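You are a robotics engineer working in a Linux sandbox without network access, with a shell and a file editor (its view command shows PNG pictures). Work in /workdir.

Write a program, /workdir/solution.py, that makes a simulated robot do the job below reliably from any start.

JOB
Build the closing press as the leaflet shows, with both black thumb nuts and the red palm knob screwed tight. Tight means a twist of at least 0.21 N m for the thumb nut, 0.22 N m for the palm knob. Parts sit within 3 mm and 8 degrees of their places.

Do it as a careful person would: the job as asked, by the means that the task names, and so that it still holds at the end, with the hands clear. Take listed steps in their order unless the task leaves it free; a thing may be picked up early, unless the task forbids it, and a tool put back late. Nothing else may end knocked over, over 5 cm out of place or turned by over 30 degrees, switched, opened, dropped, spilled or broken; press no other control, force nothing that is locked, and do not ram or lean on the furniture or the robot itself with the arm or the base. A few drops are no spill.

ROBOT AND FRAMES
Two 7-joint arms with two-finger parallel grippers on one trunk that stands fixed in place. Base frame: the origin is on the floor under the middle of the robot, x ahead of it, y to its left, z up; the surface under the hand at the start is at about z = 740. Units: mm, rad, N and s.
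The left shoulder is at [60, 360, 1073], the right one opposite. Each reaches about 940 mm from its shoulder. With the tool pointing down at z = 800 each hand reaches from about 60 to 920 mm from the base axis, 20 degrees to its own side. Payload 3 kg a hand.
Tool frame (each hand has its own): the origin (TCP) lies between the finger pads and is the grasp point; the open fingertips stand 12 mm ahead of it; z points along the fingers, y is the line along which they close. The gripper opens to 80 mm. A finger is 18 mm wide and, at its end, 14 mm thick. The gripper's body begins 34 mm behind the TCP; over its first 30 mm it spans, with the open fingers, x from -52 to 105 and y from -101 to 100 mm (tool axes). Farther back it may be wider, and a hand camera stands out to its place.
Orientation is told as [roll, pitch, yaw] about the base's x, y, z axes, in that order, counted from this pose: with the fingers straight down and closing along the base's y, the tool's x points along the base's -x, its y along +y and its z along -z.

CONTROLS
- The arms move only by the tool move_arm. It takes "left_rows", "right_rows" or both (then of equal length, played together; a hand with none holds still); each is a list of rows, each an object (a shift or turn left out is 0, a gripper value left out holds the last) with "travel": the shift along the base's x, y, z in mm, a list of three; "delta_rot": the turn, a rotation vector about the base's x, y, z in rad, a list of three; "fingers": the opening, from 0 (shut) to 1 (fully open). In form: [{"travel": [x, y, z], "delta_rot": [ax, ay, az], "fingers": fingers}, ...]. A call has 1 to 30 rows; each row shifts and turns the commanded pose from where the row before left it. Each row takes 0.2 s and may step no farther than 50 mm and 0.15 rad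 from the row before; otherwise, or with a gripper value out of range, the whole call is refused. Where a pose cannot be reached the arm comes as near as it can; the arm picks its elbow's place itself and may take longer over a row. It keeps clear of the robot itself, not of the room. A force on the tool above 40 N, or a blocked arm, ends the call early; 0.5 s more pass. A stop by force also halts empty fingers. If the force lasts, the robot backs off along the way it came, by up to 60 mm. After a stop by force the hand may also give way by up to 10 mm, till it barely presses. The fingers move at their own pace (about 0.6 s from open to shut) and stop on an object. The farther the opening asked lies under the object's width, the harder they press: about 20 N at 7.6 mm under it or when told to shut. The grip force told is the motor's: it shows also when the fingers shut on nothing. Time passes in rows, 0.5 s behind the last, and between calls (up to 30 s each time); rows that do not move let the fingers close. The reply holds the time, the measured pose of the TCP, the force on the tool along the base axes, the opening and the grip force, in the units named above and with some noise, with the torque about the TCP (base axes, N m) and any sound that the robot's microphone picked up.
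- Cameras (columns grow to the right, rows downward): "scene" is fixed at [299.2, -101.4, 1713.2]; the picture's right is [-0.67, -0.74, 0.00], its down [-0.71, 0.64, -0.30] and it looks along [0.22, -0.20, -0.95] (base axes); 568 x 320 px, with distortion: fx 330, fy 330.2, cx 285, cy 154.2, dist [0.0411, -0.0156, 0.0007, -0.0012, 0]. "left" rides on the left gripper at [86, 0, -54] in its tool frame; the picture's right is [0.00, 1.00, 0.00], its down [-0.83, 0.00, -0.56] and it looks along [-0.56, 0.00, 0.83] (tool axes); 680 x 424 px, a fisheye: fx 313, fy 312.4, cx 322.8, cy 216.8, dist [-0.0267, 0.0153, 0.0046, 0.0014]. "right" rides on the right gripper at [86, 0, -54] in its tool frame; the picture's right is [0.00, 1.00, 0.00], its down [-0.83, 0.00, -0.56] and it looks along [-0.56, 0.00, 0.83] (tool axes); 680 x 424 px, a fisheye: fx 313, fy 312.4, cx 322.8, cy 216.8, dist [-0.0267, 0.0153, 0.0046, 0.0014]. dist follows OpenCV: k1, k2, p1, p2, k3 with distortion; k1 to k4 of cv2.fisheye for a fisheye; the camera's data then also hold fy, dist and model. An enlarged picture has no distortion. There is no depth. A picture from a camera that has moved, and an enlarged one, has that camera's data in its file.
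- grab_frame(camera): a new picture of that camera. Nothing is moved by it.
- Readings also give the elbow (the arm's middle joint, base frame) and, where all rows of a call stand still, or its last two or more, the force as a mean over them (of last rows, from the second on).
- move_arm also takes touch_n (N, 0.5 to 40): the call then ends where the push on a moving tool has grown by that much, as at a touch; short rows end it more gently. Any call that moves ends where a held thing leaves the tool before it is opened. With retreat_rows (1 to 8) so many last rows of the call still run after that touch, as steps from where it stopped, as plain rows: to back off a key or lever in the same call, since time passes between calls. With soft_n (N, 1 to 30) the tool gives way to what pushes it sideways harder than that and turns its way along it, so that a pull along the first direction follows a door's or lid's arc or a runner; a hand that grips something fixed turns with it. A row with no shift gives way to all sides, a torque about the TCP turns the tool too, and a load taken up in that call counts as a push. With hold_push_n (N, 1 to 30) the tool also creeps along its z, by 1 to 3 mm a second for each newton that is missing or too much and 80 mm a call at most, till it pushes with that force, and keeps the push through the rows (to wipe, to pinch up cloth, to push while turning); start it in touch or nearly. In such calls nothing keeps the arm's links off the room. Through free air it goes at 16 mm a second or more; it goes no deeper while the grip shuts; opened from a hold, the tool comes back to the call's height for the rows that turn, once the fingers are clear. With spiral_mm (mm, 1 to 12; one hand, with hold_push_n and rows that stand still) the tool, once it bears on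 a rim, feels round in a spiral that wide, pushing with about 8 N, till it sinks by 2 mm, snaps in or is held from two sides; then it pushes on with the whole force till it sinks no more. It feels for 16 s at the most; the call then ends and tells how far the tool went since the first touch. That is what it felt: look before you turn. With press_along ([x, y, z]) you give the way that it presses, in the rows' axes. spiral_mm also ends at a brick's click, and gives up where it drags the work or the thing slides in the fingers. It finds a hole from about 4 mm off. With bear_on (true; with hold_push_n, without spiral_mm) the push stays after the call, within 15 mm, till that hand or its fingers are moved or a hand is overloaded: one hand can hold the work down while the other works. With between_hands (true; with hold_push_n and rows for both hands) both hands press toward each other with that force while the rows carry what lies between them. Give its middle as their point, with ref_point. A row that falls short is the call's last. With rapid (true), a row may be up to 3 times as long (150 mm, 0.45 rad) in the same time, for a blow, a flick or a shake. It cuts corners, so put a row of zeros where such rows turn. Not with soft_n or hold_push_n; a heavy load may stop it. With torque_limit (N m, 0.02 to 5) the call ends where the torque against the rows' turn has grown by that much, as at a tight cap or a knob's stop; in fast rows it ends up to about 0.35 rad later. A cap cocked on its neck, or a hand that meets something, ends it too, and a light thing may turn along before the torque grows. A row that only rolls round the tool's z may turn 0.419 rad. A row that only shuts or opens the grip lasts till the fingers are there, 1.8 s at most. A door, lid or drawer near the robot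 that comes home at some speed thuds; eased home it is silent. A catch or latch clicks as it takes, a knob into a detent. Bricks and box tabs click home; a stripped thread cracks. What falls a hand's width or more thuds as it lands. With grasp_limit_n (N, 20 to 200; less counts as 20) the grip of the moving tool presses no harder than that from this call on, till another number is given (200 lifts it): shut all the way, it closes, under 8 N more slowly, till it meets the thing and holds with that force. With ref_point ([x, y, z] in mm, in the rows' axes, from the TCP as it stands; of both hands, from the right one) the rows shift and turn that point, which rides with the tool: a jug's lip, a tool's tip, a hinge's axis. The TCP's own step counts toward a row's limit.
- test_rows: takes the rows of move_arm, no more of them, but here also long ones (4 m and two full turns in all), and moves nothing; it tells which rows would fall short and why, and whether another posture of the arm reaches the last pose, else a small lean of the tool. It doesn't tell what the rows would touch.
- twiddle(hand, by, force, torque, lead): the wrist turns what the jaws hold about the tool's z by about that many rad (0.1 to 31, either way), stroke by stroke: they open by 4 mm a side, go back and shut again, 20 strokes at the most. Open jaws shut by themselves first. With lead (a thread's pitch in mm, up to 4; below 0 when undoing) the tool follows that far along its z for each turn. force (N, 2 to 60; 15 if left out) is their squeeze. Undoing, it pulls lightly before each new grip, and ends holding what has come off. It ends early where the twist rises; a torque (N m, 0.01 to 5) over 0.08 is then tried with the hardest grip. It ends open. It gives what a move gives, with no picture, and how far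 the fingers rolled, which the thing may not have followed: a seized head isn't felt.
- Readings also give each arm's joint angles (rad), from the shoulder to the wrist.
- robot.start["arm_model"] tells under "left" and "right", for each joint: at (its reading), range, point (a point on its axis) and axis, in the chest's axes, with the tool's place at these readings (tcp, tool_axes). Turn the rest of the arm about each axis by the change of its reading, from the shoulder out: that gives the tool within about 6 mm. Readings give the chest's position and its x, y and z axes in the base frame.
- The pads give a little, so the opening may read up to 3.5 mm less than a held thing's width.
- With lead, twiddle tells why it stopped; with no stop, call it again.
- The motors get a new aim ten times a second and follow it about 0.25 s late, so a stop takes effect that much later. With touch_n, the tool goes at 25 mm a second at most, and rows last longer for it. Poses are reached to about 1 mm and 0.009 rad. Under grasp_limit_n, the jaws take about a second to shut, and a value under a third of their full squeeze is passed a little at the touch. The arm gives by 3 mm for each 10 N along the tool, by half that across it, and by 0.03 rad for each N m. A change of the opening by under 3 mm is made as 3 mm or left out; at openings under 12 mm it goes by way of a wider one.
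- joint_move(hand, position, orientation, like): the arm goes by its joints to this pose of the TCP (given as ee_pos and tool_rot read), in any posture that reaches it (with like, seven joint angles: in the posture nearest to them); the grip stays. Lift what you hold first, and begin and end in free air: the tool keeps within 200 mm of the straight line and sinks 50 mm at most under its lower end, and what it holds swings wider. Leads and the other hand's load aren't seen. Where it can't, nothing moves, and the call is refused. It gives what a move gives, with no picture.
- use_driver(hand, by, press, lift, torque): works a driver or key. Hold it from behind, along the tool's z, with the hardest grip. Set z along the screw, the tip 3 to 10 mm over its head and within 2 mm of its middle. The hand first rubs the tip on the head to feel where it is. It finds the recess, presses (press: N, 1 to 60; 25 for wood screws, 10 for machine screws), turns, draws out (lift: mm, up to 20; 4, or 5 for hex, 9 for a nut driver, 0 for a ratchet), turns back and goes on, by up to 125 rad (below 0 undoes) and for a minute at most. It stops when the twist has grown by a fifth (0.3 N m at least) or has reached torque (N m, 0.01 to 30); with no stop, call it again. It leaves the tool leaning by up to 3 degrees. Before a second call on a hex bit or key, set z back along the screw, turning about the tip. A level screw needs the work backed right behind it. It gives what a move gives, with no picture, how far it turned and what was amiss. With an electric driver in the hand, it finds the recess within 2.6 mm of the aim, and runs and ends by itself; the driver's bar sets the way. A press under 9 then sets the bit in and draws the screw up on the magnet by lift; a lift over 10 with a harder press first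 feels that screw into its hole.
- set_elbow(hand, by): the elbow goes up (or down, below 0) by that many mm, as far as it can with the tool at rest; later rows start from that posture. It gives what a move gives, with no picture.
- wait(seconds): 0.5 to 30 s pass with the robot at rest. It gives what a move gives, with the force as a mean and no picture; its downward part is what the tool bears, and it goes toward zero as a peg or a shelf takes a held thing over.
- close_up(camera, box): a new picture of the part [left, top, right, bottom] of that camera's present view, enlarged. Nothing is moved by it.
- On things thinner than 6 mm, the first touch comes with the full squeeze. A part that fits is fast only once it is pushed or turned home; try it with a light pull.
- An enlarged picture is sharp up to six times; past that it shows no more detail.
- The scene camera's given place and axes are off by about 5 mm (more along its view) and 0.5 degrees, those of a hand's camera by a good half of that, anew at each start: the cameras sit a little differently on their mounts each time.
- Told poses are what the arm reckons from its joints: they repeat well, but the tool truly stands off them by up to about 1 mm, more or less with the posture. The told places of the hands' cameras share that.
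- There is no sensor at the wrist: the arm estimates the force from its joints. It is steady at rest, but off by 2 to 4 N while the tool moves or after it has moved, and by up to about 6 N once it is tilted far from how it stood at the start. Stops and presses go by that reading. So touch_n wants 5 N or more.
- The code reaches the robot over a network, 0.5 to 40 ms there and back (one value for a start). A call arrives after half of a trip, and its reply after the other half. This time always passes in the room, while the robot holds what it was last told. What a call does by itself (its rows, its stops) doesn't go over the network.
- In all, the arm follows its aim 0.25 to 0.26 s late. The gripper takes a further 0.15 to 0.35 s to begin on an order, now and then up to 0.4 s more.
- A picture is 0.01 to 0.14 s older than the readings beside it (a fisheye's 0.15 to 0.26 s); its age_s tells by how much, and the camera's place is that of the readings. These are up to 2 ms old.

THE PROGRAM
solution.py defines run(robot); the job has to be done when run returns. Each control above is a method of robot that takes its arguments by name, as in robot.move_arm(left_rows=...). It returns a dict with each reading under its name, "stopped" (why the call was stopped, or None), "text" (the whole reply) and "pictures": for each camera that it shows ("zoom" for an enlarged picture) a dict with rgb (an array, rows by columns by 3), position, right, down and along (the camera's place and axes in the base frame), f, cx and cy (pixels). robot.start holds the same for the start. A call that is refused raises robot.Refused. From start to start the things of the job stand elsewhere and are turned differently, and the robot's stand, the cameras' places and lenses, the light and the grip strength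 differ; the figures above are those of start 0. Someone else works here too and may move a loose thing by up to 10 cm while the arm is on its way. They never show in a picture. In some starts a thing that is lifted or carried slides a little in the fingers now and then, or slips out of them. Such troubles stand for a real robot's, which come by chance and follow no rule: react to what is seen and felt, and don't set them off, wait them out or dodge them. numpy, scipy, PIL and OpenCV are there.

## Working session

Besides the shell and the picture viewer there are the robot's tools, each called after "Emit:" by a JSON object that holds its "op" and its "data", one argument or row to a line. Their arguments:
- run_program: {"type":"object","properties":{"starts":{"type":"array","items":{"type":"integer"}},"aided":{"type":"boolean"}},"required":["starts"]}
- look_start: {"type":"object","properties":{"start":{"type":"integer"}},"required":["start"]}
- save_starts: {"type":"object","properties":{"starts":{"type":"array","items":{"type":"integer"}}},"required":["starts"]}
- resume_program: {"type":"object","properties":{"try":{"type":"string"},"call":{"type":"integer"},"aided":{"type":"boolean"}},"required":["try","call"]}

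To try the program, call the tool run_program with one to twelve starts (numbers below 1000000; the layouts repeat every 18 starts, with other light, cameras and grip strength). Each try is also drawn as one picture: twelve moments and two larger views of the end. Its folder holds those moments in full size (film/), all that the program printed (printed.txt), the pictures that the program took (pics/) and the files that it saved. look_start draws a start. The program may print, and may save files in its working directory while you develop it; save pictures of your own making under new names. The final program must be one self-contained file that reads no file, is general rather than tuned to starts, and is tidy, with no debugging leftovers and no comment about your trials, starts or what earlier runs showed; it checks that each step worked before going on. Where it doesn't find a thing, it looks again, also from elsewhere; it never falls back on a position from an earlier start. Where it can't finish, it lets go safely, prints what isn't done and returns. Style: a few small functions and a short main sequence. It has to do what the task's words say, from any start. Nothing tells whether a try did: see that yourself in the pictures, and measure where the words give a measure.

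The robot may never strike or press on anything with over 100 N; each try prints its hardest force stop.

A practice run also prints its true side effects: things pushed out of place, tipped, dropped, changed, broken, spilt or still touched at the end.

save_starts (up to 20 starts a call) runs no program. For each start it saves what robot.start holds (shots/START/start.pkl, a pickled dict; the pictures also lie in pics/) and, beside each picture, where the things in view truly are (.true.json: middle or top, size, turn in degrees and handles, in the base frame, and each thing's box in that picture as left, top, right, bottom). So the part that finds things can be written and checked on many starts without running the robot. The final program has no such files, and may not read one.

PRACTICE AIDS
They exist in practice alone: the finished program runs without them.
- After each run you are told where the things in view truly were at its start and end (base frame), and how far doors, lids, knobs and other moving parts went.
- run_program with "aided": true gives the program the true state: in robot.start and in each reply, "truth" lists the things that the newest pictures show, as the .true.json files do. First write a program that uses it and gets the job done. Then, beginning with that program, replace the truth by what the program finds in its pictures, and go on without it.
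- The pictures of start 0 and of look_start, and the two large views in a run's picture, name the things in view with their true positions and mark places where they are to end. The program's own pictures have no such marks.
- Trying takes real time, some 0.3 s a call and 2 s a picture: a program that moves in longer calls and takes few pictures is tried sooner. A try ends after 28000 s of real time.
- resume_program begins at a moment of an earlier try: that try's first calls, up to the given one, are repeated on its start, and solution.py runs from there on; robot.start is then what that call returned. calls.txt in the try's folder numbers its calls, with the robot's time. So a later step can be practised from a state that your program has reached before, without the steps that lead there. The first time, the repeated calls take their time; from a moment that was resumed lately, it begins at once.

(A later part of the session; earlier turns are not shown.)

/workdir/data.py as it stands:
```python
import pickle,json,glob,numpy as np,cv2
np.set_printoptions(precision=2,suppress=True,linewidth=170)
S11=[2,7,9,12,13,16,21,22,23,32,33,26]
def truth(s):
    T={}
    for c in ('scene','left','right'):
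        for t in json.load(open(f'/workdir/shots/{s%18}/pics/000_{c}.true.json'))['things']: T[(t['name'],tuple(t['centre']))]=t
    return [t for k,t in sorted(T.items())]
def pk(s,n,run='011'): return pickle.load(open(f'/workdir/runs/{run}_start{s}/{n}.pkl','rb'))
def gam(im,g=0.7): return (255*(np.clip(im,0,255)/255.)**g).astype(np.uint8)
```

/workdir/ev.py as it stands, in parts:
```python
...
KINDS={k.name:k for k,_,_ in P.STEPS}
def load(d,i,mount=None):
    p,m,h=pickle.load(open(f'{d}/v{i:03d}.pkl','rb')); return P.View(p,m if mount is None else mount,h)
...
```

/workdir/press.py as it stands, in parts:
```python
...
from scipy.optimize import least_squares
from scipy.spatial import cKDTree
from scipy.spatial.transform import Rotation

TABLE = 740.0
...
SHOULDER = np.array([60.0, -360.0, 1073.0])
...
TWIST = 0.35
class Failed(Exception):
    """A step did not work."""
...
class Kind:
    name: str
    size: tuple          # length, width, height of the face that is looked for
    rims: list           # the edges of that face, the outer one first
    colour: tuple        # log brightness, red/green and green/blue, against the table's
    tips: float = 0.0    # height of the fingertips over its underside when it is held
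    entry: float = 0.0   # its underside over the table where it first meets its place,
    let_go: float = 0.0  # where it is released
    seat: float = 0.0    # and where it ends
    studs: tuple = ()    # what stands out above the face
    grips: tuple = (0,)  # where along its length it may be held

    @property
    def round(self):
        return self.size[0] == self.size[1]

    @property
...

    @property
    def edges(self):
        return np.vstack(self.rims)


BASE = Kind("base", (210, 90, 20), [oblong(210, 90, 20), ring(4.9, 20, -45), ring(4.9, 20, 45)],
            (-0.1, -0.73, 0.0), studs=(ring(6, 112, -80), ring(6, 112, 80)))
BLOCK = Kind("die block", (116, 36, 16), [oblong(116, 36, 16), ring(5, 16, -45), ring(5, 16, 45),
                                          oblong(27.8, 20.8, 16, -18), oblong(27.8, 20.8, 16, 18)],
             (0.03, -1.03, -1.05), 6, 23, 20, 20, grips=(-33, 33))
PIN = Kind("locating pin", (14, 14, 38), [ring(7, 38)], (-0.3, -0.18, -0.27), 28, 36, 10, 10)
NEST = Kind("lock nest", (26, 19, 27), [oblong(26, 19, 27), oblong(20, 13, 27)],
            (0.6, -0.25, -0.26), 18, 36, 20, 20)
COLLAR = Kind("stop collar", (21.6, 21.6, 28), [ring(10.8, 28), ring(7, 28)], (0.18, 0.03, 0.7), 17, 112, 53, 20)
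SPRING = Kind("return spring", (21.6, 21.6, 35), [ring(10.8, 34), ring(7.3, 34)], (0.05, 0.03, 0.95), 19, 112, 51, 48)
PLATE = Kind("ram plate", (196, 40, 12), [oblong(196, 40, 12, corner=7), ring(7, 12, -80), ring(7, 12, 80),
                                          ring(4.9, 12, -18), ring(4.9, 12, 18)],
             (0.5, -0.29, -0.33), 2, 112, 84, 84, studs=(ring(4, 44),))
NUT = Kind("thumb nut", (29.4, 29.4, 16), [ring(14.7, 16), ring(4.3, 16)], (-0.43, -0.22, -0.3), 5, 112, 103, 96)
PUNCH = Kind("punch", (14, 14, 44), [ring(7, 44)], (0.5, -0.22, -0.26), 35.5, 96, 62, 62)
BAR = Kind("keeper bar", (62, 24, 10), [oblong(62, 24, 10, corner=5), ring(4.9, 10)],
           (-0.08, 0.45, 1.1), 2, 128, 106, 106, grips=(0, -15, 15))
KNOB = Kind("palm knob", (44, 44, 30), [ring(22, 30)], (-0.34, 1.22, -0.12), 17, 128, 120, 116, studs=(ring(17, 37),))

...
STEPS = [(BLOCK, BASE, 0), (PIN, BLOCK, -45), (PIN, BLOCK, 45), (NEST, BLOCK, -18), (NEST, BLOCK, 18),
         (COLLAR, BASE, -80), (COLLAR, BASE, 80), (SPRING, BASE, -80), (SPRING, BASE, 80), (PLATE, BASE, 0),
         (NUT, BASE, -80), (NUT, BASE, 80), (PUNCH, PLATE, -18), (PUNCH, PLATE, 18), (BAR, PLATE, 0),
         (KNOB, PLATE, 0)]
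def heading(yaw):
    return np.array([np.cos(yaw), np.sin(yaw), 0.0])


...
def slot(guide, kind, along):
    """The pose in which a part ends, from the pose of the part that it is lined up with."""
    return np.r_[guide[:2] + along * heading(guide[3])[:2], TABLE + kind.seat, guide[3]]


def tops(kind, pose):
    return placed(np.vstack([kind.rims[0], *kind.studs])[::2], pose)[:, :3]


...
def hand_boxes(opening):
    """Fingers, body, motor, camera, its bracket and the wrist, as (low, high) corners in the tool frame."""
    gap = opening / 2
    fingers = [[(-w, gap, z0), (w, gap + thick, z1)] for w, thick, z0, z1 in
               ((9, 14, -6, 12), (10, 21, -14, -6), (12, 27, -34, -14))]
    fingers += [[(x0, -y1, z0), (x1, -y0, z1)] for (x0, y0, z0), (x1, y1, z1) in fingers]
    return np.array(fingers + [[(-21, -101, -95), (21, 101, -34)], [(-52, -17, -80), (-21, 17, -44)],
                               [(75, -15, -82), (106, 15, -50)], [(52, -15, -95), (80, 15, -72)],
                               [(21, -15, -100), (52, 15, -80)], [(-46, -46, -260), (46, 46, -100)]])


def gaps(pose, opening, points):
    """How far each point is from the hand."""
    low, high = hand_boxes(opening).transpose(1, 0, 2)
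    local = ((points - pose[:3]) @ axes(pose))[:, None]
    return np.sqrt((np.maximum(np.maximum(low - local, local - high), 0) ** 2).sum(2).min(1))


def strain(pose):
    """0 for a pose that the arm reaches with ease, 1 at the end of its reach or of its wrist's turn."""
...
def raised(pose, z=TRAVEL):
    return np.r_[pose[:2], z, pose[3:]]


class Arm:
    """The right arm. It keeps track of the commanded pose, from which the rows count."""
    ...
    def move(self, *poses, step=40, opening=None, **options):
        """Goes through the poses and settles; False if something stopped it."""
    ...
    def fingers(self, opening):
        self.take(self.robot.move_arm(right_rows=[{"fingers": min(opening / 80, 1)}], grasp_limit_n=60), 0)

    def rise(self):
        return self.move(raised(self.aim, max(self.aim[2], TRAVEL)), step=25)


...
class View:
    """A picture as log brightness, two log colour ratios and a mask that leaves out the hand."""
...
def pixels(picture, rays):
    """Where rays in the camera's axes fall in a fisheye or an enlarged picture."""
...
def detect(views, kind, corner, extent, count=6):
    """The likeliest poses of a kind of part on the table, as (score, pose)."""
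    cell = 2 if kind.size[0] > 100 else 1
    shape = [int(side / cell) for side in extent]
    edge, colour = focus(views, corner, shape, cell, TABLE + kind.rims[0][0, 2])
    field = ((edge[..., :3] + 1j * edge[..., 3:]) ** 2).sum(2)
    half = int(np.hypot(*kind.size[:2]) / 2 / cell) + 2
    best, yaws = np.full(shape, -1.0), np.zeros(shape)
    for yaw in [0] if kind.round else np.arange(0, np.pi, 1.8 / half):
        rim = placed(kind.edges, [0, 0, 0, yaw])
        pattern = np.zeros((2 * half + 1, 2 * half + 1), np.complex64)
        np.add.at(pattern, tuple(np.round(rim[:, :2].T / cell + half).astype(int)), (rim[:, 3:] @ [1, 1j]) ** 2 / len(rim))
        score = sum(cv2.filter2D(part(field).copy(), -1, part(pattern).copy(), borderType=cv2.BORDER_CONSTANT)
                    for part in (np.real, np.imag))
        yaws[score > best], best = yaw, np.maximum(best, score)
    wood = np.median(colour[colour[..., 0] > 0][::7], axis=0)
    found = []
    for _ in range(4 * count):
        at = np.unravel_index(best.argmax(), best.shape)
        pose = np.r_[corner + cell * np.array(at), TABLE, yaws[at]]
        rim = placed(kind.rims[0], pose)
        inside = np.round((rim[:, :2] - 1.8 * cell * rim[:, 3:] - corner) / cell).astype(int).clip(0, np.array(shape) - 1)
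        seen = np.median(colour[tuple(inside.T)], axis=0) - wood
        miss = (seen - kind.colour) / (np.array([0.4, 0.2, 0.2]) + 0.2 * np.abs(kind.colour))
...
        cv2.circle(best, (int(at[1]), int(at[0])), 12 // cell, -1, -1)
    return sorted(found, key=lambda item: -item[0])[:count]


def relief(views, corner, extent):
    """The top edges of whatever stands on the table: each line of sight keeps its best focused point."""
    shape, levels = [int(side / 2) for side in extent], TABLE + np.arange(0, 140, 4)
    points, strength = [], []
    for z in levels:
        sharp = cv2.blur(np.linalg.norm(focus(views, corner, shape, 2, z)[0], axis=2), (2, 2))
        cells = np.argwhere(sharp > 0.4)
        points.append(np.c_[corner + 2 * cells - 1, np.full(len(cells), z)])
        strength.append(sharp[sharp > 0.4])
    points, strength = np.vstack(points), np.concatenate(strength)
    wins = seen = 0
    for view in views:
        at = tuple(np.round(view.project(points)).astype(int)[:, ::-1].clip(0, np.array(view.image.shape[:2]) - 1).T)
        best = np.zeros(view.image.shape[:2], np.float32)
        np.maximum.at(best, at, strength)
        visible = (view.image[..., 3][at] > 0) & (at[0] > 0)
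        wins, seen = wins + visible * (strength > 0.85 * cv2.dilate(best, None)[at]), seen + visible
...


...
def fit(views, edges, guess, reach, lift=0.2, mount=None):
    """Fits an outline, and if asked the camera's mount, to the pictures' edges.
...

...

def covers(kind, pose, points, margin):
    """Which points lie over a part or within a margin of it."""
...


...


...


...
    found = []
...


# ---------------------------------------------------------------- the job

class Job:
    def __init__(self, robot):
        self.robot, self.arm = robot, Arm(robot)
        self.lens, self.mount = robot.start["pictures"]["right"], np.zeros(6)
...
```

```bash
cd /workdir && python3 - <<'EOF'
s=open('press.py').read()
for a,b in [("(-0.07, -0.93, -1.03)","(0.03, -1.03, -1.05)"),("(-0.34, -0.23, -0.33)","(-0.3, -0.18, -0.27)"),("(0.54, -0.23, -0.26)","(0.6, -0.25, -0.26)"),
 ("(0.07, 0.07, 0.7)","(0.18, 0.03, 0.7)"),("(0.0, 0.05, 1.03)","(0.05, 0.03, 0.95)"),("(0.45, -0.27, -0.34)","(0.5, -0.29, -0.33)"),("(-0.53, -0.25, -0.34)","(-0.43, -0.22, -0.3)"),
 ("(0.45, -0.22, -0.28)","(0.5, -0.22, -0.26)"),("(-0.15, 0.53, 1.34)","(-0.08, 0.45, 1.1)"),("(-0.36, 1.31, -0.16)","(-0.34, 1.22, -0.12)"),("(-0.1, -0.71, 0.0)","(-0.1, -0.73, 0.0)")]:
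    assert a in s; s=s.replace(a,b)
s=s.replace("found.append((best[at] * np.exp(-0.25 * miss @ miss), pose, best[at], seen))","found.append((best[at] * np.exp(-0.25 * miss @ miss), pose))")
s=s.replace("from scipy.spatial.transform import Rotation","from scipy.spatial import cKDTree\nfrom scipy.spatial.transform import Rotation")
s=s.replace("""    return points[(wins >= np.maximum(0.65 * seen, 4)) & (strength > 0.45) & (points[:, 2] > TABLE + 6)]
""","""    points = points[(wins >= np.maximum(0.65 * seen, 4)) & (strength > 0.45) & (points[:, 2] > TABLE + 12)]
    return points[cKDTree(points).query_ball_point(points, 12, return_length=True) > 30]
""")
s=s[:s.index("# ---------------------------------------------------------------- the job")]
s+='''# ---------------------------------------------------------------- choosing a grasp

def covers(kind, pose, points, margin):
    """Which points lie over a part or within a margin of it."""
    local = (points[:, :2] - pose[:2]) @ np.array([heading(pose[3])[:2], heading(pose[3] + np.pi / 2)[:2]]).T
    return (np.abs(local) < np.array(kind.size[:2]) / 2 + margin).all(1)


def columns(points, pose):
    """Points that fill the space under the given tops, around a part."""
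    points = points[np.linalg.norm(points[:, :2] - pose[:2], axis=1) < 210]
    points = (points[:, None] - np.outer(np.arange(0, 160, 12), [0, 0, 1])).reshape(-1, 3)
    return points[points[:, 2] > pose[2] - 6]


def holding(kind, pose, yaw, tilt, grip):
    """The hand's pose on a part."""
    if not kind.round:
        yaw = pose[3] + np.pi * np.round((yaw - pose[3]) / np.pi)
    return np.r_[pose[:3] + grip * heading(yaw) + [0, 0, kind.tips + 12 * np.cos(tilt) + 5 * abs(np.sin(tilt))], yaw, tilt]


def approaches(kind, pose, tilt, grip, known, clutter):
    """The best hand poses on a part for one tilt and grip, as (cost, pose), cheapest first."""
    found = []
    for yaw in np.arange(-2.6, 4.4, 0.15) if kind.round else pose[3] % np.pi + np.pi * np.arange(-1, 2):
        hand = holding(kind, pose, yaw, tilt, grip)
        effort = max(strain(hand), strain(raised(hand)) - 0.5)
        room = gaps(hand, kind.opening, known).min(initial=99) if effort < 1.3 else 0
        if room > 1.5:
            crowd = np.maximum(8 - gaps(hand, kind.opening, clutter), 0).sum() / 100
            found.append((max(11 - room, 0) ** 2 / 12 + crowd + 3 * effort ** 2 + 0.1 * abs(yaw - 0.8), hand))
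    return sorted(found, key=lambda item: item[0])[:3]


# ---------------------------------------------------------------- the job

class Job:
    def __init__(self, robot):
        self.robot, self.arm = robot, Arm(robot)
        self.lens, self.mount = robot.start["pictures"]["right"], np.zeros(6)
        self.base, self.loose, self.clutter, self.done = None, [], np.zeros((0, 3)), []
        self.load, self.surveys = [], 0

    def go(self, *poses, **options):
        if not self.arm.move(*poses, **options):
            raise Failed(f"the arm was stopped: {self.arm.stopped}")

    def look(self, points=None):
        """A picture of the hand's camera: the whole of it, or enlarged around some points."""
        arm = self.arm
        corners = np.array(list(product((0, 0.5, 1), repeat=3)))
        boxes = [low - 1.5 + corners * (high - low + 3) for low, high in hand_boxes(arm.opening)[:6]]
        hidden = [box @ arm.tool.T + arm.pose[:3] for box in boxes + self.load]
        if points is None:
            return View(self.robot.grab_frame(camera="right")["pictures"]["right"], self.mount, hidden)
        rays = (points - arm.pose[:3]) @ arm.tool - [86, 0, -54]
        at = pixels(self.lens, rays @ np.array([[0, 1, 0], [-0.827, 0, -0.562], [-0.562, 0, 0.827]]).T)
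        half = min(np.ptp(at, axis=0).max() / 2 + 30, 205)
        centre = np.clip((at.min(0) + at.max(0)) / 2, half, np.array(self.lens["rgb"].shape[1::-1]) - half)
        picture = self.robot.close_up(camera="right", box=[*(centre - half).tolist(), *(centre + half).tolist()])
        return View(picture["pictures"]["zoom"], self.mount, hidden)

    def views_from(self, poses, points=None):
        views = []
        for pose in poses:
            self.go(pose)
            views.append(self.look(points))
        return views

    def views_beside(self, hand, points):
        """Two views from either side of a hand pose, at travel height."""
        side = np.r_[55 * heading(hand[3] + np.pi / 2), 0, 0]
        poses = sorted((raised(hand) + side, raised(hand) - side), key=lambda p: np.linalg.norm(p - self.arm.aim))
        return self.views_from(poses, points)

    def find_base(self):
        """Finds the base from high up, then looks at it from all sides to learn how the camera sits."""
        for x in (400, 520):
            views = self.views_from([np.array([x + dx, y, 1080, 0, 0.2]) for dx, y in ((0, -520), (70, -350), (0, -180))])
            score, pose = detect(views, BASE, np.array([200, -700]), (720, 720))[0]
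            if score > 0.15:
                break
        else:
            raise Failed("the base was not found")
        stands = [(0, 0, -110), (0, 0, 110), (-1.5, 50, 0), (0, 30, 0), (1.5, 50, 0), (3.0, 50, 0)]
        views = self.views_from([np.r_[pose[:2] - (back * heading(yaw) + side * heading(yaw + np.pi / 2))[:2], 910, yaw, 0]
                                 for yaw, back, side in stands], tops(BASE, pose))
        values, quality = fit(views, BASE.edges, pose, 8, mount=self.mount)
        if quality < 0.3:
            raise Failed("the base could not be measured")
        self.base, self.mount = values[:4], values[4:]

    def survey(self):
        """Sweeps over the table and notes the loose parts and what else stands there."""
        self.arm.rise()
        yaw = (1.45, 1.15, 1.8)[self.surveys % 3]
        self.surveys += 1
        poses = []
        for i, dy in enumerate(np.linspace(-330, 420, 16)):
            y = self.base[1] + dy
            near, far = (SHOULDER[0] + np.sqrt(max(r ** 2 - (y - SHOULDER[1]) ** 2, 200 ** 2)) for r in (320, 730))
            near, far = max(near, self.base[0] - 200), min(far, self.base[0] + 130)
            poses.append(np.array([near + (far - near) * (0.5 + 0.5 * np.sin(1.8 * i)), y, 985, yaw, 0.3]))
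        views = self.views_from(poses)
        corner, extent = self.base[:2] - [300, 390], (600, 820)
        points = relief(views, corner, extent)
        wanted = [kind for kind, _, _ in STEPS[len(self.done):]]
        found = [(score, kind, pose) for kind in set(wanted) for score, pose in detect(views, kind, corner, extent)]
        self.loose = []
        for score, kind, pose in sorted(found, key=lambda item: -item[0]):
            around = covers(kind, pose, points, 18) & ~covers(kind, pose, points, 7)
            alone = around.sum() < 3.3 * (kind.size[0] + kind.size[1] + 50)
            taken = any(covers(*other, pose[None], 4)[0] for other in [(BASE, self.base)] + self.loose)
            if score > 0.15 and kind in wanted and alone and not taken:
                self.loose.append((kind, pose))
                wanted.remove(kind)
        for other in [(BASE, self.base)] + self.loose:
            points = points[~covers(*other, points, 8)]
        points = points[np.argsort(-points[:, 2])]
        self.clutter = points[np.unique(points[:, :2] // 5, axis=0, return_index=True)[1]]

    def plan(self, kind, goal):
        """Chooses a loose part of a kind, and poses to take it and to set it down that keep clear of all else."""
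        built = [(BASE, self.base)] + [(done, slot(self.base, done, along)) for done, _, along in self.done]
        choices = []
        for part in [part for part in self.loose if part[0] is kind]:
            others = np.vstack([tops(*other) for other in built + self.loose if other is not part])
            spaces = [(pose, columns(others, pose), columns(self.clutter, pose)) for pose in (part[1], goal)]
            for tilt, grip in product((0, 0.15, -0.15, 0.3, -0.3, 0.45, 0.6), kind.grips):
                for ends in product(*(approaches(kind, pose, tilt, grip, *space) for pose, *space in spaces)):
                    cost = ends[0][0] + ends[1][0] + 4 * abs(tilt) + 0.02 * abs(grip)
                    choices.append((cost, part, grip, ends[0][1], ends[1][1]))
        for _, part, grip, start, end in sorted(choices, key=lambda choice: choice[0])[:40]:
            if self.arm.reaches(raised(start, start[2] + 60), start, raised(end), end):
                return part, grip, start, end
        raise Failed(f"no {kind.name} was found within reach")

    def take(self, part, grip, hand):
        """Measures a loose part from close by and lifts it; gives the hand's true place along it and over it."""
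        (kind, pose), arm = part, self.arm
        hover = max(tops(kind, pose)[:, 2].max() + 30, hand[2] + 30)
        self.go(raised(hand), opening=kind.opening)
        views = [self.look(tops(kind, pose))] + self.views_from([raised(hand, hover)], tops(kind, pose))
        pose, quality = fit(views, kind.edges, pose, 3)
        if quality < 0.3:
            raise Failed(f"the {kind.name} is no longer where it was")
        hand = holding(kind, pose, *hand[3:], grip)
        self.go(raised(hand, hover - 10))
        self.go(hand, step=5, touch_n=10)
        arm.fingers(0)
        self.loose = [other for other in self.loose if other is not part]
        offset = arm.pose[:3] - pose[:3]
        body = np.vstack([tops(kind, pose), tops(kind, pose) * [1, 1, 0] + [0, 0, pose[2]]])
        self.load = [(body - arm.pose[:3]) @ arm.tool]
        self.check_grip(kind)
        arm.rise()
        self.check_grip(kind)
        return offset @ heading(arm.pose[3]), offset[2]

    def check_grip(self, kind):
        if not -4.5 < self.arm.opening - kind.size[1] < 2.5:
            raise Failed(f"the {kind.name} is not in the fingers")

    def measure_place(self, kind, guide, along, hand):
        """Measures the base, and the part that gives the place, from over that place."""
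        guess = slot(self.base, guide, 0) if guide is not BASE else self.base
        views = self.views_beside(hand, np.vstack([tops(BASE, self.base), tops(guide, guess)]))
        pose, quality = fit(views, BASE.edges, np.r_[self.base[:2], TABLE, self.base[3]], 5)
        if quality > 0.2:
            self.base = pose
            if guide is not BASE:
                pose, quality = fit(views, guide.edges, slot(pose, guide, 0), 2.5)
        if quality <= 0.2:
            raise Failed(f"the {guide.name} is no longer where it was")
        return slot(pose, kind, along)

    def lower(self, kind, hand):
        """Lowers the held part to the given hand pose, feeling for the way in if it meets a rim."""
        arm, entry = self.arm, hand[2] + kind.entry - kind.let_go
        self.go(raised(hand), raised(hand, entry + 12))
        self.go(raised(hand, entry + 3), step=4, touch_n=10)
        inside = max(entry - 5, hand[2] - 1.5)
        arm.move(raised(hand, inside), step=1.5, touch_n=7)
        if arm.pose[2] > entry - 1.7:
            arm.take(self.robot.move_arm(right_rows=[{}] * 3, hold_push_n=8, spiral_mm=4, press_along=[0, 0, -1]))
            hand = np.r_[arm.pose[:2], hand[2:]]
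        for _ in range(2):
            if arm.pose[2] > hand[2] + 0.7:
                arm.move(raised(hand, hand[2] - 1.5), step=3, touch_n=9)
        if arm.pose[2] > hand[2] + 1.7:
            raise Failed(f"the {kind.name} did not go in")

    def screw(self, kind, goal):
        """Turns a nut or the knob that rests on its stud until it is tight."""
        bearing = np.arctan2(*(goal[:3] - SHOULDER)[1::-1])
        self.go(holding(kind, goal + [0, 0, kind.let_go - kind.seat, 0], bearing + 1.8, 0, 0))
        for _ in range(6):
            self.arm.take(self.robot.twiddle(hand="right", by=31, force=20, torque=TWIST, lead=1.25))
            if self.arm.stopped:
                break

    def seated(self, kind, along, hand):
        """Whether the pictures show a part at its place in the press."""
        goal = slot(self.base, kind, along)
        pose, quality = fit(self.views_beside(hand, tops(kind, goal)), kind.edges, goal, 2.5, lift=5)
        return quality > 0.25 and np.abs((pose - goal) * [1, 1, 1, 0 if kind.round else 25]).max() < 2.5

    def build_in(self, kind, guide, along):
        part, grip, start, end = self.plan(kind, slot(self.base, kind, along) + [0, 0, kind.let_go - kind.seat, 0])
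        grip, height = self.take(part, grip, start)
        goal = self.measure_place(kind, guide, along, end)
        self.check_grip(kind)
        self.lower(kind, raised(holding(kind, goal, *end[3:], grip), TABLE + kind.let_go + height))
        self.arm.fingers(kind.opening)
        self.load = []
        if kind in (NUT, KNOB):
            self.screw(kind, goal)
        self.arm.rise()
        if not self.seated(kind, along, end):
            print("NOT SEATED")
        self.done.append((kind, guide, along))


def park_left(robot):
    way = np.array([450, 300, 1120]) - robot.start["left_ee_pos"]
    robot.move_arm(left_rows=[{"travel": (way / 14).tolist()}] * 14)


def run(robot):
    park_left(robot)
    job = Job(robot)
    job.find_base()
    job.survey()
    for step in STEPS:
        for _ in range(3):
            try:
                job.build_in(*step)
                break
            except Failed as trouble:
                print(trouble)
                if job.load and job.arm.opening > 5:
                    return
                job.load = []
                job.survey()
        else:
            return
'''
s=s.replace('''    @property
    def edges(self):''','''    @property
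    def opening(self):
        return self.size[1] + 9

    @property
    def edges(self):''')
open('press.py','w').write(s)
EOF
cat > simplan.py <<'EOF'
# offline check of the planner on all layouts (true part poses, clutter from surveys where there is one)
from ev import *
import time
class A:
    def reaches(s,*p): return True
CL={}
for d in glob.glob('runs/012_*'): CL[int(d.split('start')[1])%18]=pickle.load(open(d+'/survey.pkl','rb'))
for s in map(int,sys.argv[1:]):
    j=P.Job.__new__(P.Job); j.arm=A(); j.done=[]; T=truth(s)
    ps=lambda t:np.array([*t['centre'][:2],740,np.radians(t['yaw'])])
    j.base=ps([t for t in T if t['name']=='press base'][0]); j.loose=[(KINDS[t['name']],ps(t)) for t in T if t['name'] in KINDS]
    j.clutter=CL[s][3] if s in CL else np.zeros((0,3))
    if s in CL: j.loose+=[(P.KNOB,p) for n,p in CL[s][2] if n=='palm knob']
    out=[]; t0=time.time()
    for k,g,al in P.STEPS[:16 if s in CL else 15]:
        goal=P.slot(j.base,k,al)+[0,0,k.let_go-k.seat,0]
        try:
            part,grip,a,b=j.plan(k,goal)
            built=[(P.BASE,j.base)]+[(d,P.slot(j.base,d,x)) for d,_,x in j.done]
            oth=np.vstack([P.tops(*o) for o in built+j.loose if o is not part])
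            r=[P.gaps(h,k.opening,P.columns(oth,q)).min(initial=99) for h,q in((a,part[1]),(b,goal))]
            st=max(P.strain(a),P.strain(b))
            if a[4] or min(r)<7 or st>0.3: out.append('%s t%.2f room %.0f/%.0f str %.1f/%.1f'%(k.name.split()[-1],a[4],*r,P.strain(a),P.strain(b)))
            j.loose=[o for o in j.loose if o is not part]
        except P.Failed as e: out.append('FAIL '+k.name)
        j.done.append((k,g,al))
    print(s,'%.0fs'%(time.time()-t0),'; '.join(out),flush=True)
EOF
(python3 simplan.py 0 1 2 3 4 5 6 7 8 > /tmp/a.txt &  python3 simplan.py 9 10 11 12 13 14 15 16 17 > /tmp/b.txt; wait); cat /tmp/a.txt /tmp/b.txt
```

```text
0 10s block t0.15 room 25/6 str 0.0/0.0; pin t0.00 room 38/2 str 0.0/0.0; pin t0.00 room 19/2 str 0.1/0.0; nest t0.00 room 13/2 str 0.0/0.0; FAIL lock nest; collar t0.00 room 71/4 str 0.0/0.0; collar t0.00 room 19/4 str 0.0/0.0; spring t0.00 room 43/4 str 0.0/0.0; spring t0.00 room 42/4 str 0.0/0.0; nut t-0.15 room 12/13 str 0.0/0.0; FAIL punch; FAIL punch
1 9s block t0.15 room 22/6 str 0.0/0.0; pin t0.00 room 37/2 str 0.0/0.0; pin t0.00 room 11/2 str 0.0/0.0; nest t0.00 room 48/2 str 0.0/0.0; nest t0.00 room 14/2 str 0.7/0.0; collar t0.00 room 23/4 str 0.0/0.0; collar t0.00 room 42/4 str 0.0/0.0; spring t0.00 room 55/4 str 0.0/0.0; spring t0.00 room 53/4 str 0.0/0.0; nut t0.15 room 12/13 str 0.4/0.0; FAIL punch; FAIL punch
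2 25s FAIL die block; pin t0.15 room 19/2 str 0.4/0.0; pin t0.00 room 13/2 str 0.0/0.0; nest t0.00 room 35/2 str 0.0/0.7; nest t0.00 room 20/2 str 0.0/0.0; collar t0.60 room 21/6 str 0.0/0.0; collar t0.60 room 12/6 str 0.0/0.0; spring t0.45 room 10/5 str 0.0/0.0; spring t0.60 room 32/6 str 0.3/0.0; nut t0.15 room 27/13 str 0.0/0.0; FAIL punch; FAIL punch; knob t0.60 room 61/21 str 0.0/0.0
3 9s block t0.15 room 16/6 str 0.0/0.0; pin t0.00 room 19/2 str 0.0/0.0; pin t0.00 room 47/2 str 0.0/0.0; nest t0.00 room 86/2 str 0.0/0.3; nest t0.00 room 33/2 str 0.0/0.0; collar t0.00 room 30/4 str 0.0/0.0; collar t0.00 room 12/4 str 0.0/0.0; spring t0.00 room 36/4 str 0.0/0.0; spring t0.60 room 30/6 str 0.0/0.0; FAIL punch; FAIL punch
4 9s block t0.15 room 29/6 str 0.5/0.0; pin t0.00 room 18/2 str 0.0/0.0; pin t0.00 room 20/2 str 0.0/0.0; nest t0.00 room 49/2 str 0.0/0.3; FAIL lock nest; collar t0.00 room 38/4 str 0.0/0.0; collar t0.00 room 11/4 str 0.0/0.0; spring t0.00 room 24/4 str 0.0/0.0; spring t0.00 room 26/4 str 0.0/0.0; FAIL ram plate; FAIL punch; FAIL punch; bar t0.00 room 4/12 str 0.0/0.0
5 22s block t0.15 room 35/6 str 0.0/0.3; pin t0.00 room 13/2 str 0.1/0.0; pin t0.00 room 10/2 str 0.0/0.0; nest t0.00 room 11/2 str 0.0/0.4; nest t0.00 room 44/2 str 0.0/0.0; collar t0.45 room 33/5 str 0.0/0.0; collar t0.45 room 22/5 str 0.0/0.0; spring t0.60 room 32/6 str 0.0/0.0; spring t0.00 room 42/4 str 0.0/0.0; plate t0.15 room 11/27 str 0.0/0.0; nut t-0.15 room 60/13 str 0.9/0.0; FAIL punch; FAIL punch
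6 9s block t0.15 room 21/6 str 0.0/0.0; pin t0.00 room 26/2 str 0.0/0.0; pin t0.00 room 13/2 str 0.0/0.0; nest t0.00 room 35/2 str 0.0/0.3; nest t0.00 room 16/2 str 0.0/0.0; collar t0.00 room 31/4 str 0.0/0.0; collar t0.00 room 48/4 str 0.0/0.0; spring t0.00 room 14/4 str 0.0/0.0; spring t0.00 room 23/4 str 0.0/0.0; nut t-0.30 room 11/13 str 0.0/0.0; FAIL punch; FAIL punch
7 14s block t0.15 room 56/6 str 0.0/0.0; pin t0.00 room 14/2 str 0.0/0.0; pin t0.00 room 42/2 str 0.5/0.0; nest t0.00 room 19/2 str 0.1/0.0; nest t0.00 room 31/2 str 1.1/0.0; collar t0.00 room 36/4 str 0.0/0.0; collar t0.15 room 99/4 str 0.0/0.0; spring t0.00 room 32/4 str 0.0/0.0; spring t0.30 room 11/4 str 0.0/0.0; plate t-0.15 room 8/24 str 0.3/0.0; nut t-0.15 room 31/13 str 0.0/0.0; FAIL punch; FAIL punch; bar t-0.30 room 3/10 str 0.0/0.0
8 14s block t0.15 room 29/6 str 0.0/0.0; pin t0.00 room 19/2 str 0.0/0.0; pin t0.00 room 46/2 str 0.0/0.0; nest t0.00 room 20/2 str 0.0/0.0; FAIL lock nest; collar t0.00 room 43/4 str 0.0/0.0; collar t0.00 room 29/4 str 0.1/0.0; spring t0.00 room 30/4 str 0.0/0.0; spring t0.00 room 49/4 str 0.4/0.0; FAIL ram plate; nut t-0.15 room 33/13 str 0.0/0.0; punch t0.00 room 92/2 str 0.0/0.0; punch t0.00 room 58/2 str 0.0/0.0
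9 21s block t0.15 room 19/6 str 0.8/0.0; pin t0.00 room 14/2 str 0.0/0.0; pin t0.00 room 41/2 str 0.0/0.0; nest t0.00 room 43/2 str 0.0/0.0; nest t0.00 room 56/2 str 0.0/0.0; collar t0.00 room 22/4 str 0.0/0.0; collar t0.00 room 70/4 str 0.0/0.0; spring t0.00 room 50/4 str 0.0/0.0; spring t0.45 room 29/5 str 0.0/0.0; nut t0.15 room 11/13 str 0.0/0.0; FAIL punch; FAIL punch; FAIL keeper bar
10 18s block t0.30 room 13/3 str 0.8/0.0; pin t0.00 room 47/2 str 0.0/0.0; pin t0.15 room 31/2 str 0.7/0.0; FAIL lock nest; FAIL lock nest; collar t0.00 room 26/4 str 0.0/0.0; collar t0.60 room 23/6 str 0.0/0.0; spring t0.00 room 11/4 str 0.0/0.0; spring t0.00 room 9/4 str 0.0/0.0; FAIL ram plate; punch t0.00 room 51/2 str 0.0/0.0; FAIL punch; bar t-0.15 room 50/10 str 0.0/0.0; knob t-0.30 room 41/24 str 0.0/0.0
11 9s block t0.15 room 29/6 str 0.0/0.0; pin t0.00 room 41/2 str 0.0/0.0; pin t0.15 room 43/2 str 0.0/0.0; nest t0.00 room 62/2 str 0.0/0.0; FAIL lock nest; collar t0.00 room 22/4 str 0.0/0.0; collar t0.00 room 32/4 str 0.0/0.0; spring t0.00 room 84/4 str 0.0/0.0; spring t0.00 room 24/4 str 0.0/0.0; FAIL punch; FAIL punch; bar t0.00 room 7/10 str 0.0/0.0
12 21s block t0.15 room 96/6 str 1.1/0.0; pin t0.00 room 9/2 str 0.0/0.0; pin t0.00 room 9/2 str 0.0/0.0; nest t0.00 room 21/2 str 0.0/0.0; nest t0.00 room 51/2 str 0.2/0.0; collar t0.00 room 42/4 str 0.0/0.0; collar t0.15 room 58/4 str 0.0/0.0; spring t0.00 room 18/4 str 0.0/0.0; spring t0.15 room 94/4 str 1.3/0.0; plate t-0.15 room 22/24 str 0.0/0.0; nut t-0.15 room 10/13 str 0.0/0.0; FAIL punch; FAIL punch; bar t0.60 room 9/10 str 0.0/0.0; knob t-0.15 room 91/21 str 0.1/0.0
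13 14s block t0.15 room 17/6 str 0.0/0.0; pin t0.00 room 19/2 str 0.0/0.0; pin t0.00 room 38/2 str 0.0/0.0; nest t0.00 room 24/2 str 0.0/0.0; FAIL lock nest; collar t0.60 room 39/6 str 0.0/0.0; collar t0.00 room 99/4 str 0.0/0.0; spring t0.00 room 44/4 str 0.0/0.0; spring t0.00 room 55/4 str 0.0/0.0; FAIL ram plate; nut t0.30 room 82/13 str 0.2/0.0; nut t0.15 room 39/13 str 0.0/0.0; FAIL punch; FAIL punch; bar t0.15 room 17/10 str 0.0/0.0
14 9s block t0.15 room 34/6 str 0.0/0.0; pin t0.00 room 13/2 str 0.0/0.0; pin t0.00 room 31/2 str 0.0/0.0; nest t0.00 room 22/2 str 0.0/0.0; nest t0.00 room 30/2 str 0.0/0.0; collar t0.00 room 99/4 str 0.0/0.0; collar t0.00 room 20/4 str 0.0/0.0; spring t0.00 room 25/4 str 0.0/0.0; spring t0.00 room 49/4 str 0.0/0.0; punch t0.00 room 27/2 str 0.0/0.0; punch t0.00 room 11/2 str 0.0/0.0
15 9s block t0.15 room 11/6 str 0.0/0.0; pin t0.00 room 18/2 str 0.0/0.0; pin t0.00 room 18/2 str 0.0/0.0; nest t0.00 room 60/2 str 0.0/0.0; nest t0.00 room 2/2 str 0.0/0.0; collar t0.00 room 31/4 str 0.0/0.0; collar t0.00 room 67/4 str 0.0/0.0; spring t0.00 room 73/4 str 0.0/0.0; spring t0.00 room 52/4 str 0.0/0.0; FAIL ram plate; FAIL punch; FAIL punch
16 8s block t0.15 room 11/6 str 0.2/0.0; pin t0.00 room 46/2 str 0.0/0.0; pin t0.00 room 18/2 str 0.0/0.0; nest t0.00 room 44/2 str 0.0/0.2; FAIL lock nest; collar t0.00 room 84/4 str 0.0/0.0; collar t0.00 room 16/4 str 0.0/0.0; spring t0.00 room 18/4 str 0.0/0.0; spring t0.00 room 34/4 str 0.0/0.0; FAIL ram plate; FAIL punch; FAIL punch
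17 6s block t0.15 room 20/6 str 0.0/0.0; pin t0.00 room 22/2 str 0.0/0.0; pin t0.00 room 30/2 str 0.3/0.0; nest t0.00 room 31/2 str 0.0/0.1; nest t0.00 room 20/2 str 0.0/0.0; collar t0.00 room 54/4 str 0.0/0.0; collar t0.00 room 17/4 str 0.0/0.0; spring t0.00 room 36/4 str 0.0/0.0; spring t0.60 room 67/6 str 0.0/0.0; punch t0.00 room 99/2 str 0.0/0.0; punch t0.00 room 13/2 str 0.0/0.0
```

View /workdir/pics/grip.png

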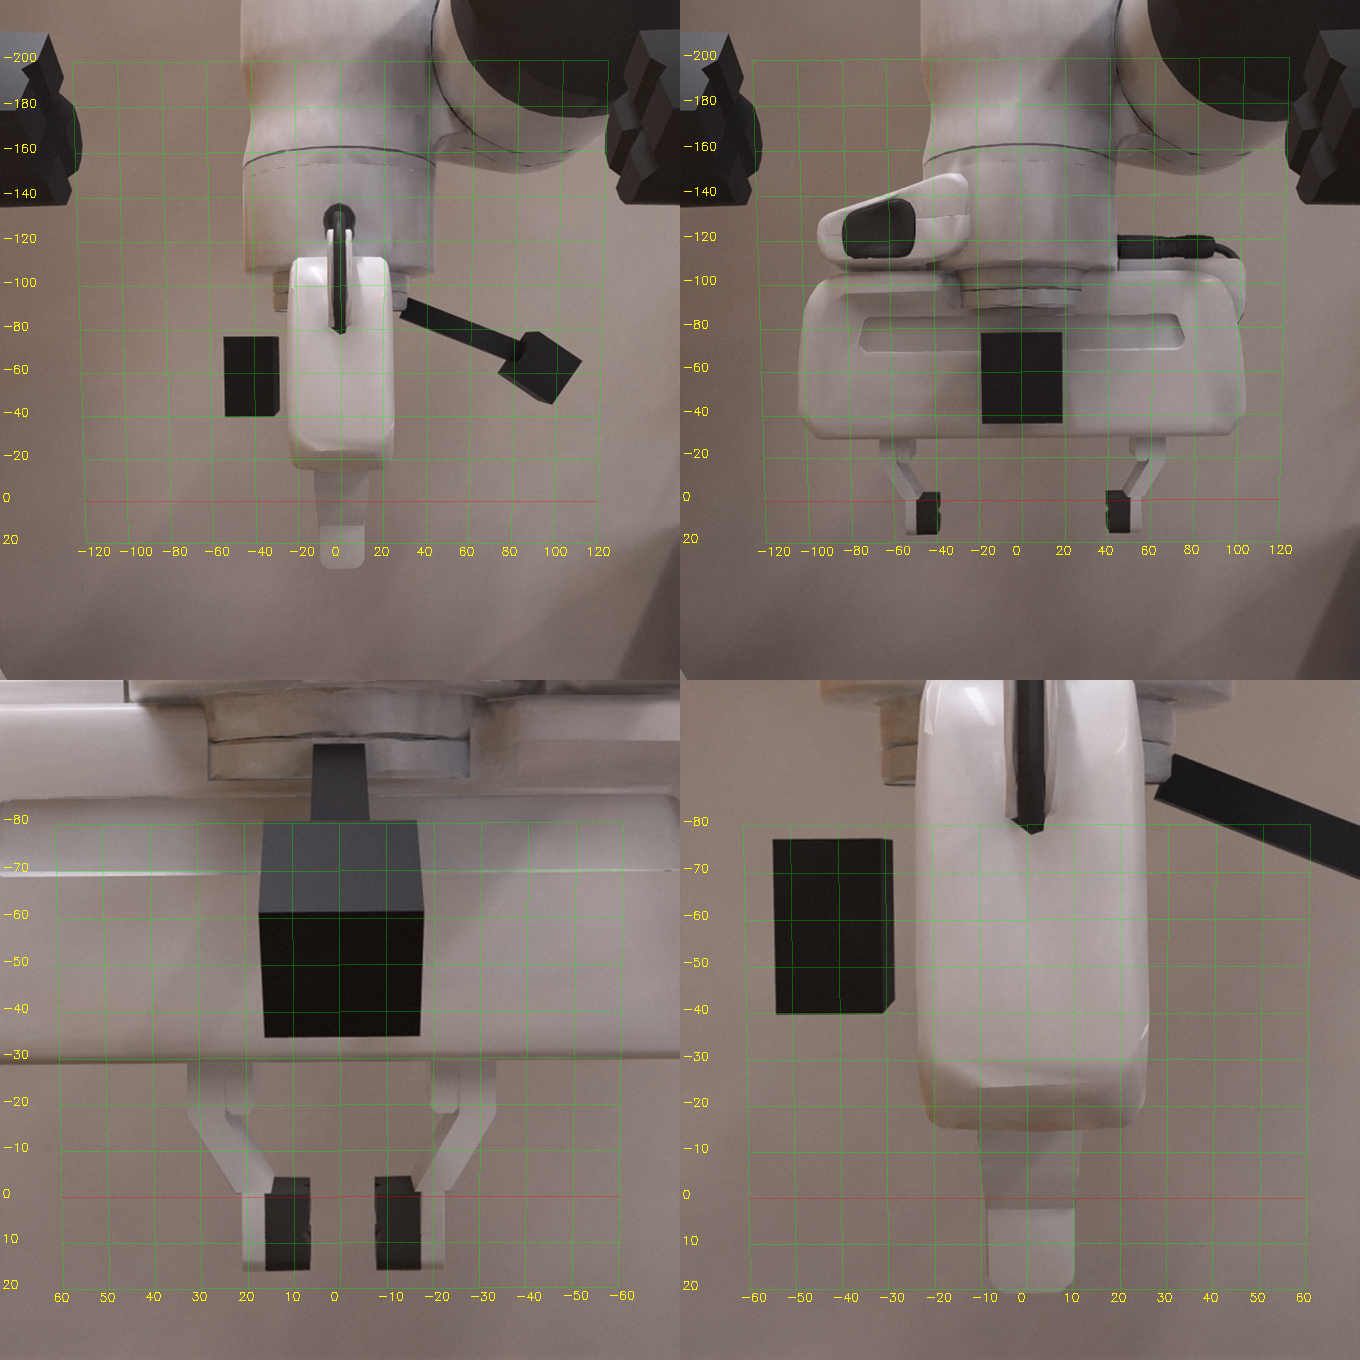

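```bash
cd /workdir && cat gv3.py | head -40; ls runs/005_start6
```

```text
import pickle,cv2,numpy as np,sys
d='runs/006_start0/'
def proj(p,P):
    v=(P-p['position'])@np.array([p['right'],p['down'],p['along']]).T
    return np.array([p['cx'],p['cy']])+p['f']*v[...,:2]/v[...,2:]
def ortho(n,c,yaw,hx,hy,s,step=10):
    p=pickle.load(open(d+n+'.pkl','rb')); a=np.radians(yaw)
    X,Y=np.meshgrid(np.arange(-hx*s,hx*s)/s,np.arange(-hy*s,hy*s)/s)
    P=np.stack([c[0]+X*np.cos(a)-Y*np.sin(a),c[1]+X*np.sin(a)+Y*np.cos(a),0*X+c[2]],-1)
    u=proj(p,P).astype(np.float32); im=cv2.remap(p['rgb'][:,:,::-1],u[...,0],u[...,1],cv2.INTER_CUBIC)
    im=(255*(im/255.)**0.7).astype(np.uint8); o=im.copy()
    for x in range(-(hx//step)*step,hx,step): cv2.line(im,((x+hx)*s,0),((x+hx)*s,2*hy*s),(0,255,255) if x else (0,0,255),1)
    for y in range(-(hy//step)*step,hy,step): cv2.line(im,(0,(y+hy)*s),(2*hx*s,(y+hy)*s),(0,255,255) if y else (0,0,255),1)
    return cv2.addWeighted(im,.25,o,.75,0)
A=ortho('top_base',[545,-340,756],-90,110,50,6)
B=np.hstack([ortho('top_block',[428,-335,756],-89,60,22,6),ortho('top_bar',[453,-503,750],58,34,22,6),ortho('top_nest',[376,-212,767],76,16,22,6)])
C=ortho('top_plate',[675,-393,752],68,110,25,6)
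cv2.imwrite('pics/t.png',np.vstack([A,B,C]))
calls.txt
film
film.png
g0.pkl
g1.pkl
g2.pkl
g3.pkl
g4.pkl
g5.pkl
g6.pkl
g7.pkl
pics
printed.txt
self14.pkl
solution.py
```

```bash
cd /workdir && python3 - <<'EOF'
s=open('press.py').read()
s=s.replace('''def columns(points, pose):
    """Points that fill the space under the given tops, around a part."""
    points = points[np.linalg.norm(points[:, :2] - pose[:2], axis=1) < 210]
    points = (points[:, None] - np.outer(np.arange(0, 160, 12), [0, 0, 1])).reshape(-1, 3)
    return points[points[:, 2] > pose[2] - 6]''','''def columns(points, kind, pose):
    """Points that fill the space under the given tops, around a part and down to the fingertips on it."""
    points = points[np.linalg.norm(points[:, :2] - pose[:2], axis=1) < 210]
    points = (points[:, None] - np.outer(np.arange(0, 160, 12), [0, 0, 1])).reshape(-1, 3)
    return points[points[:, 2] > pose[2] + kind.tips - 1]''')
s=s.replace("columns(others, pose), columns(self.clutter, pose)","columns(others, kind, pose), columns(self.clutter, kind, pose)")
s=s.replace("((9, 14, -6, 12), (10, 21, -14, -6), (12, 27, -34, -14))","((9, 14, -4, 12), (10, 20, -12, -4), (11, 26, -34, -12))")
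open('press.py','w').write(s)
s=open('simplan.py').read()
s=s.replace("P.columns(oth,q)","P.columns(oth,k,q)")
s=s.replace("if a[4] or min(r)<7 or st>0.3:","if abs(a[4])>0.2 or r[0]<7 or (r[1]<7 and k not in (P.COLLAR,P.SPRING,P.PUNCH,P.BLOCK)) or st>0.6:")
s=s.replace("except P.Failed as e: out.append('FAIL '+k.name)","""except P.Failed as e:
            part=[o for o in j.loose if o[0] is k][0]; built=[(P.BASE,j.base)]+[(d,P.slot(j.base,d,x)) for d,_,x in j.done]
            oth=np.vstack([P.tops(*o) for o in built+j.loose if o is not part])
            info=[(t,g) for t in (0,.15,-.15,.3,-.3,.45,.6) for g in k.grips if P.approaches(k,part[1],t,g,P.columns(oth,k,part[1]),np.zeros((0,3)))]
            out.append('FAIL %s %s picks %s'%(k.name,part[1][:2],info)); j.loose=[o for o in j.loose if o is not part]""")
open('simplan.py','w').write(s)
EOF
(python3 simplan.py 0 1 2 3 4 5 6 7 8 > /tmp/a.txt &  python3 simplan.py 9 10 11 12 13 14 15 16 17 > /tmp/b.txt; wait); cat /tmp/a.txt /tmp/b.txt
```

```text
0 5s FAIL lock nest [ 607. -119.] picks []
1 5s nest t0.30 room 13/9 str 0.0/0.0
2 11s FAIL die block [ 264. -266.] picks [(0.3, 33), (0.6, -33)]; pin t0.30 room 49/10 str 0.2/0.0; nest t0.00 room 35/7 str 0.0/0.7; collar t0.60 room 21/6 str 0.0/0.0; collar t0.60 room 12/6 str 0.0/0.0; spring t0.45 room 10/5 str 0.0/0.0; spring t0.60 room 32/6 str 0.3/0.0; knob t0.60 room 61/99 str 0.0/0.0
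3 4s nest t0.30 room 99/9 str 0.0/0.0; spring t0.60 room 30/6 str 0.0/0.0
4 4s FAIL lock nest [ 665. -295.] picks []
5 12s pin t0.30 room 17/11 str 0.0/0.0; collar t0.45 room 33/5 str 0.0/0.0; collar t0.45 room 22/5 str 0.0/0.0; spring t0.60 room 38/6 str 0.0/0.0; nut t-0.15 room 60/13 str 0.9/0.0; punch t0.30 room 47/9 str 0.0/0.0
6 5s nut t-0.30 room 11/13 str 0.0/0.0
7 8s pin t0.15 room 42/13 str 0.7/0.0; nest t0.00 room 39/7 str 1.1/0.0; spring t0.30 room 11/4 str 0.0/0.0; punch t0.30 room 17/9 str 0.0/0.0; bar t-0.30 room 3/13 str 0.0/0.0
8 9s FAIL lock nest [ 680. -205.] picks []; FAIL ram plate [ 744. -361.] picks []
9 10s block t0.15 room 18/6 str 0.8/0.0; nest t0.30 room 38/9 str 0.5/0.0; nest t0.45 room 80/10 str 0.0/0.0; spring t0.45 room 93/5 str 0.0/0.0; FAIL keeper bar [ 487. -611.] picks []
10 9s block t0.30 room 13/3 str 0.8/0.0; pin t0.30 room 23/13 str 0.1/0.0; nest t0.45 room 73/10 str 0.6/0.0; nest t0.45 room 3/10 str 0.0/0.0; collar t0.60 room 22/6 str 0.0/0.0; FAIL ram plate [ 570. -390.] picks []; punch t-0.30 room 39/9 str 0.8/0.0; knob t-0.30 room 99/99 str 0.0/0.0
11 4s nest t0.45 room 14/10 str 0.0/0.0; bar t0.00 room 7/13 str 0.0/0.0
12 13s block t0.15 room 96/6 str 1.1/0.0; spring t0.15 room 98/4 str 1.3/0.0; bar t0.60 room 9/13 str 0.0/0.0
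13 7s pin t0.30 room 32/12 str 0.0/0.0; nest t0.45 room 11/10 str 0.3/0.0; collar t0.60 room 39/6 str 0.0/0.0; FAIL ram plate [ 780. -372.] picks []; nut t0.30 room 82/13 str 0.2/0.0
14 5s 
15 4s nest t0.30 room 7/9 str 0.0/0.0; FAIL ram plate [ 696. -371.] picks []
16 5s nest t0.45 room 8/10 str 0.0/0.0; FAIL ram plate [ 615. -291.] picks []
17 4s spring t0.60 room 73/6 str 0.0/0.0
```

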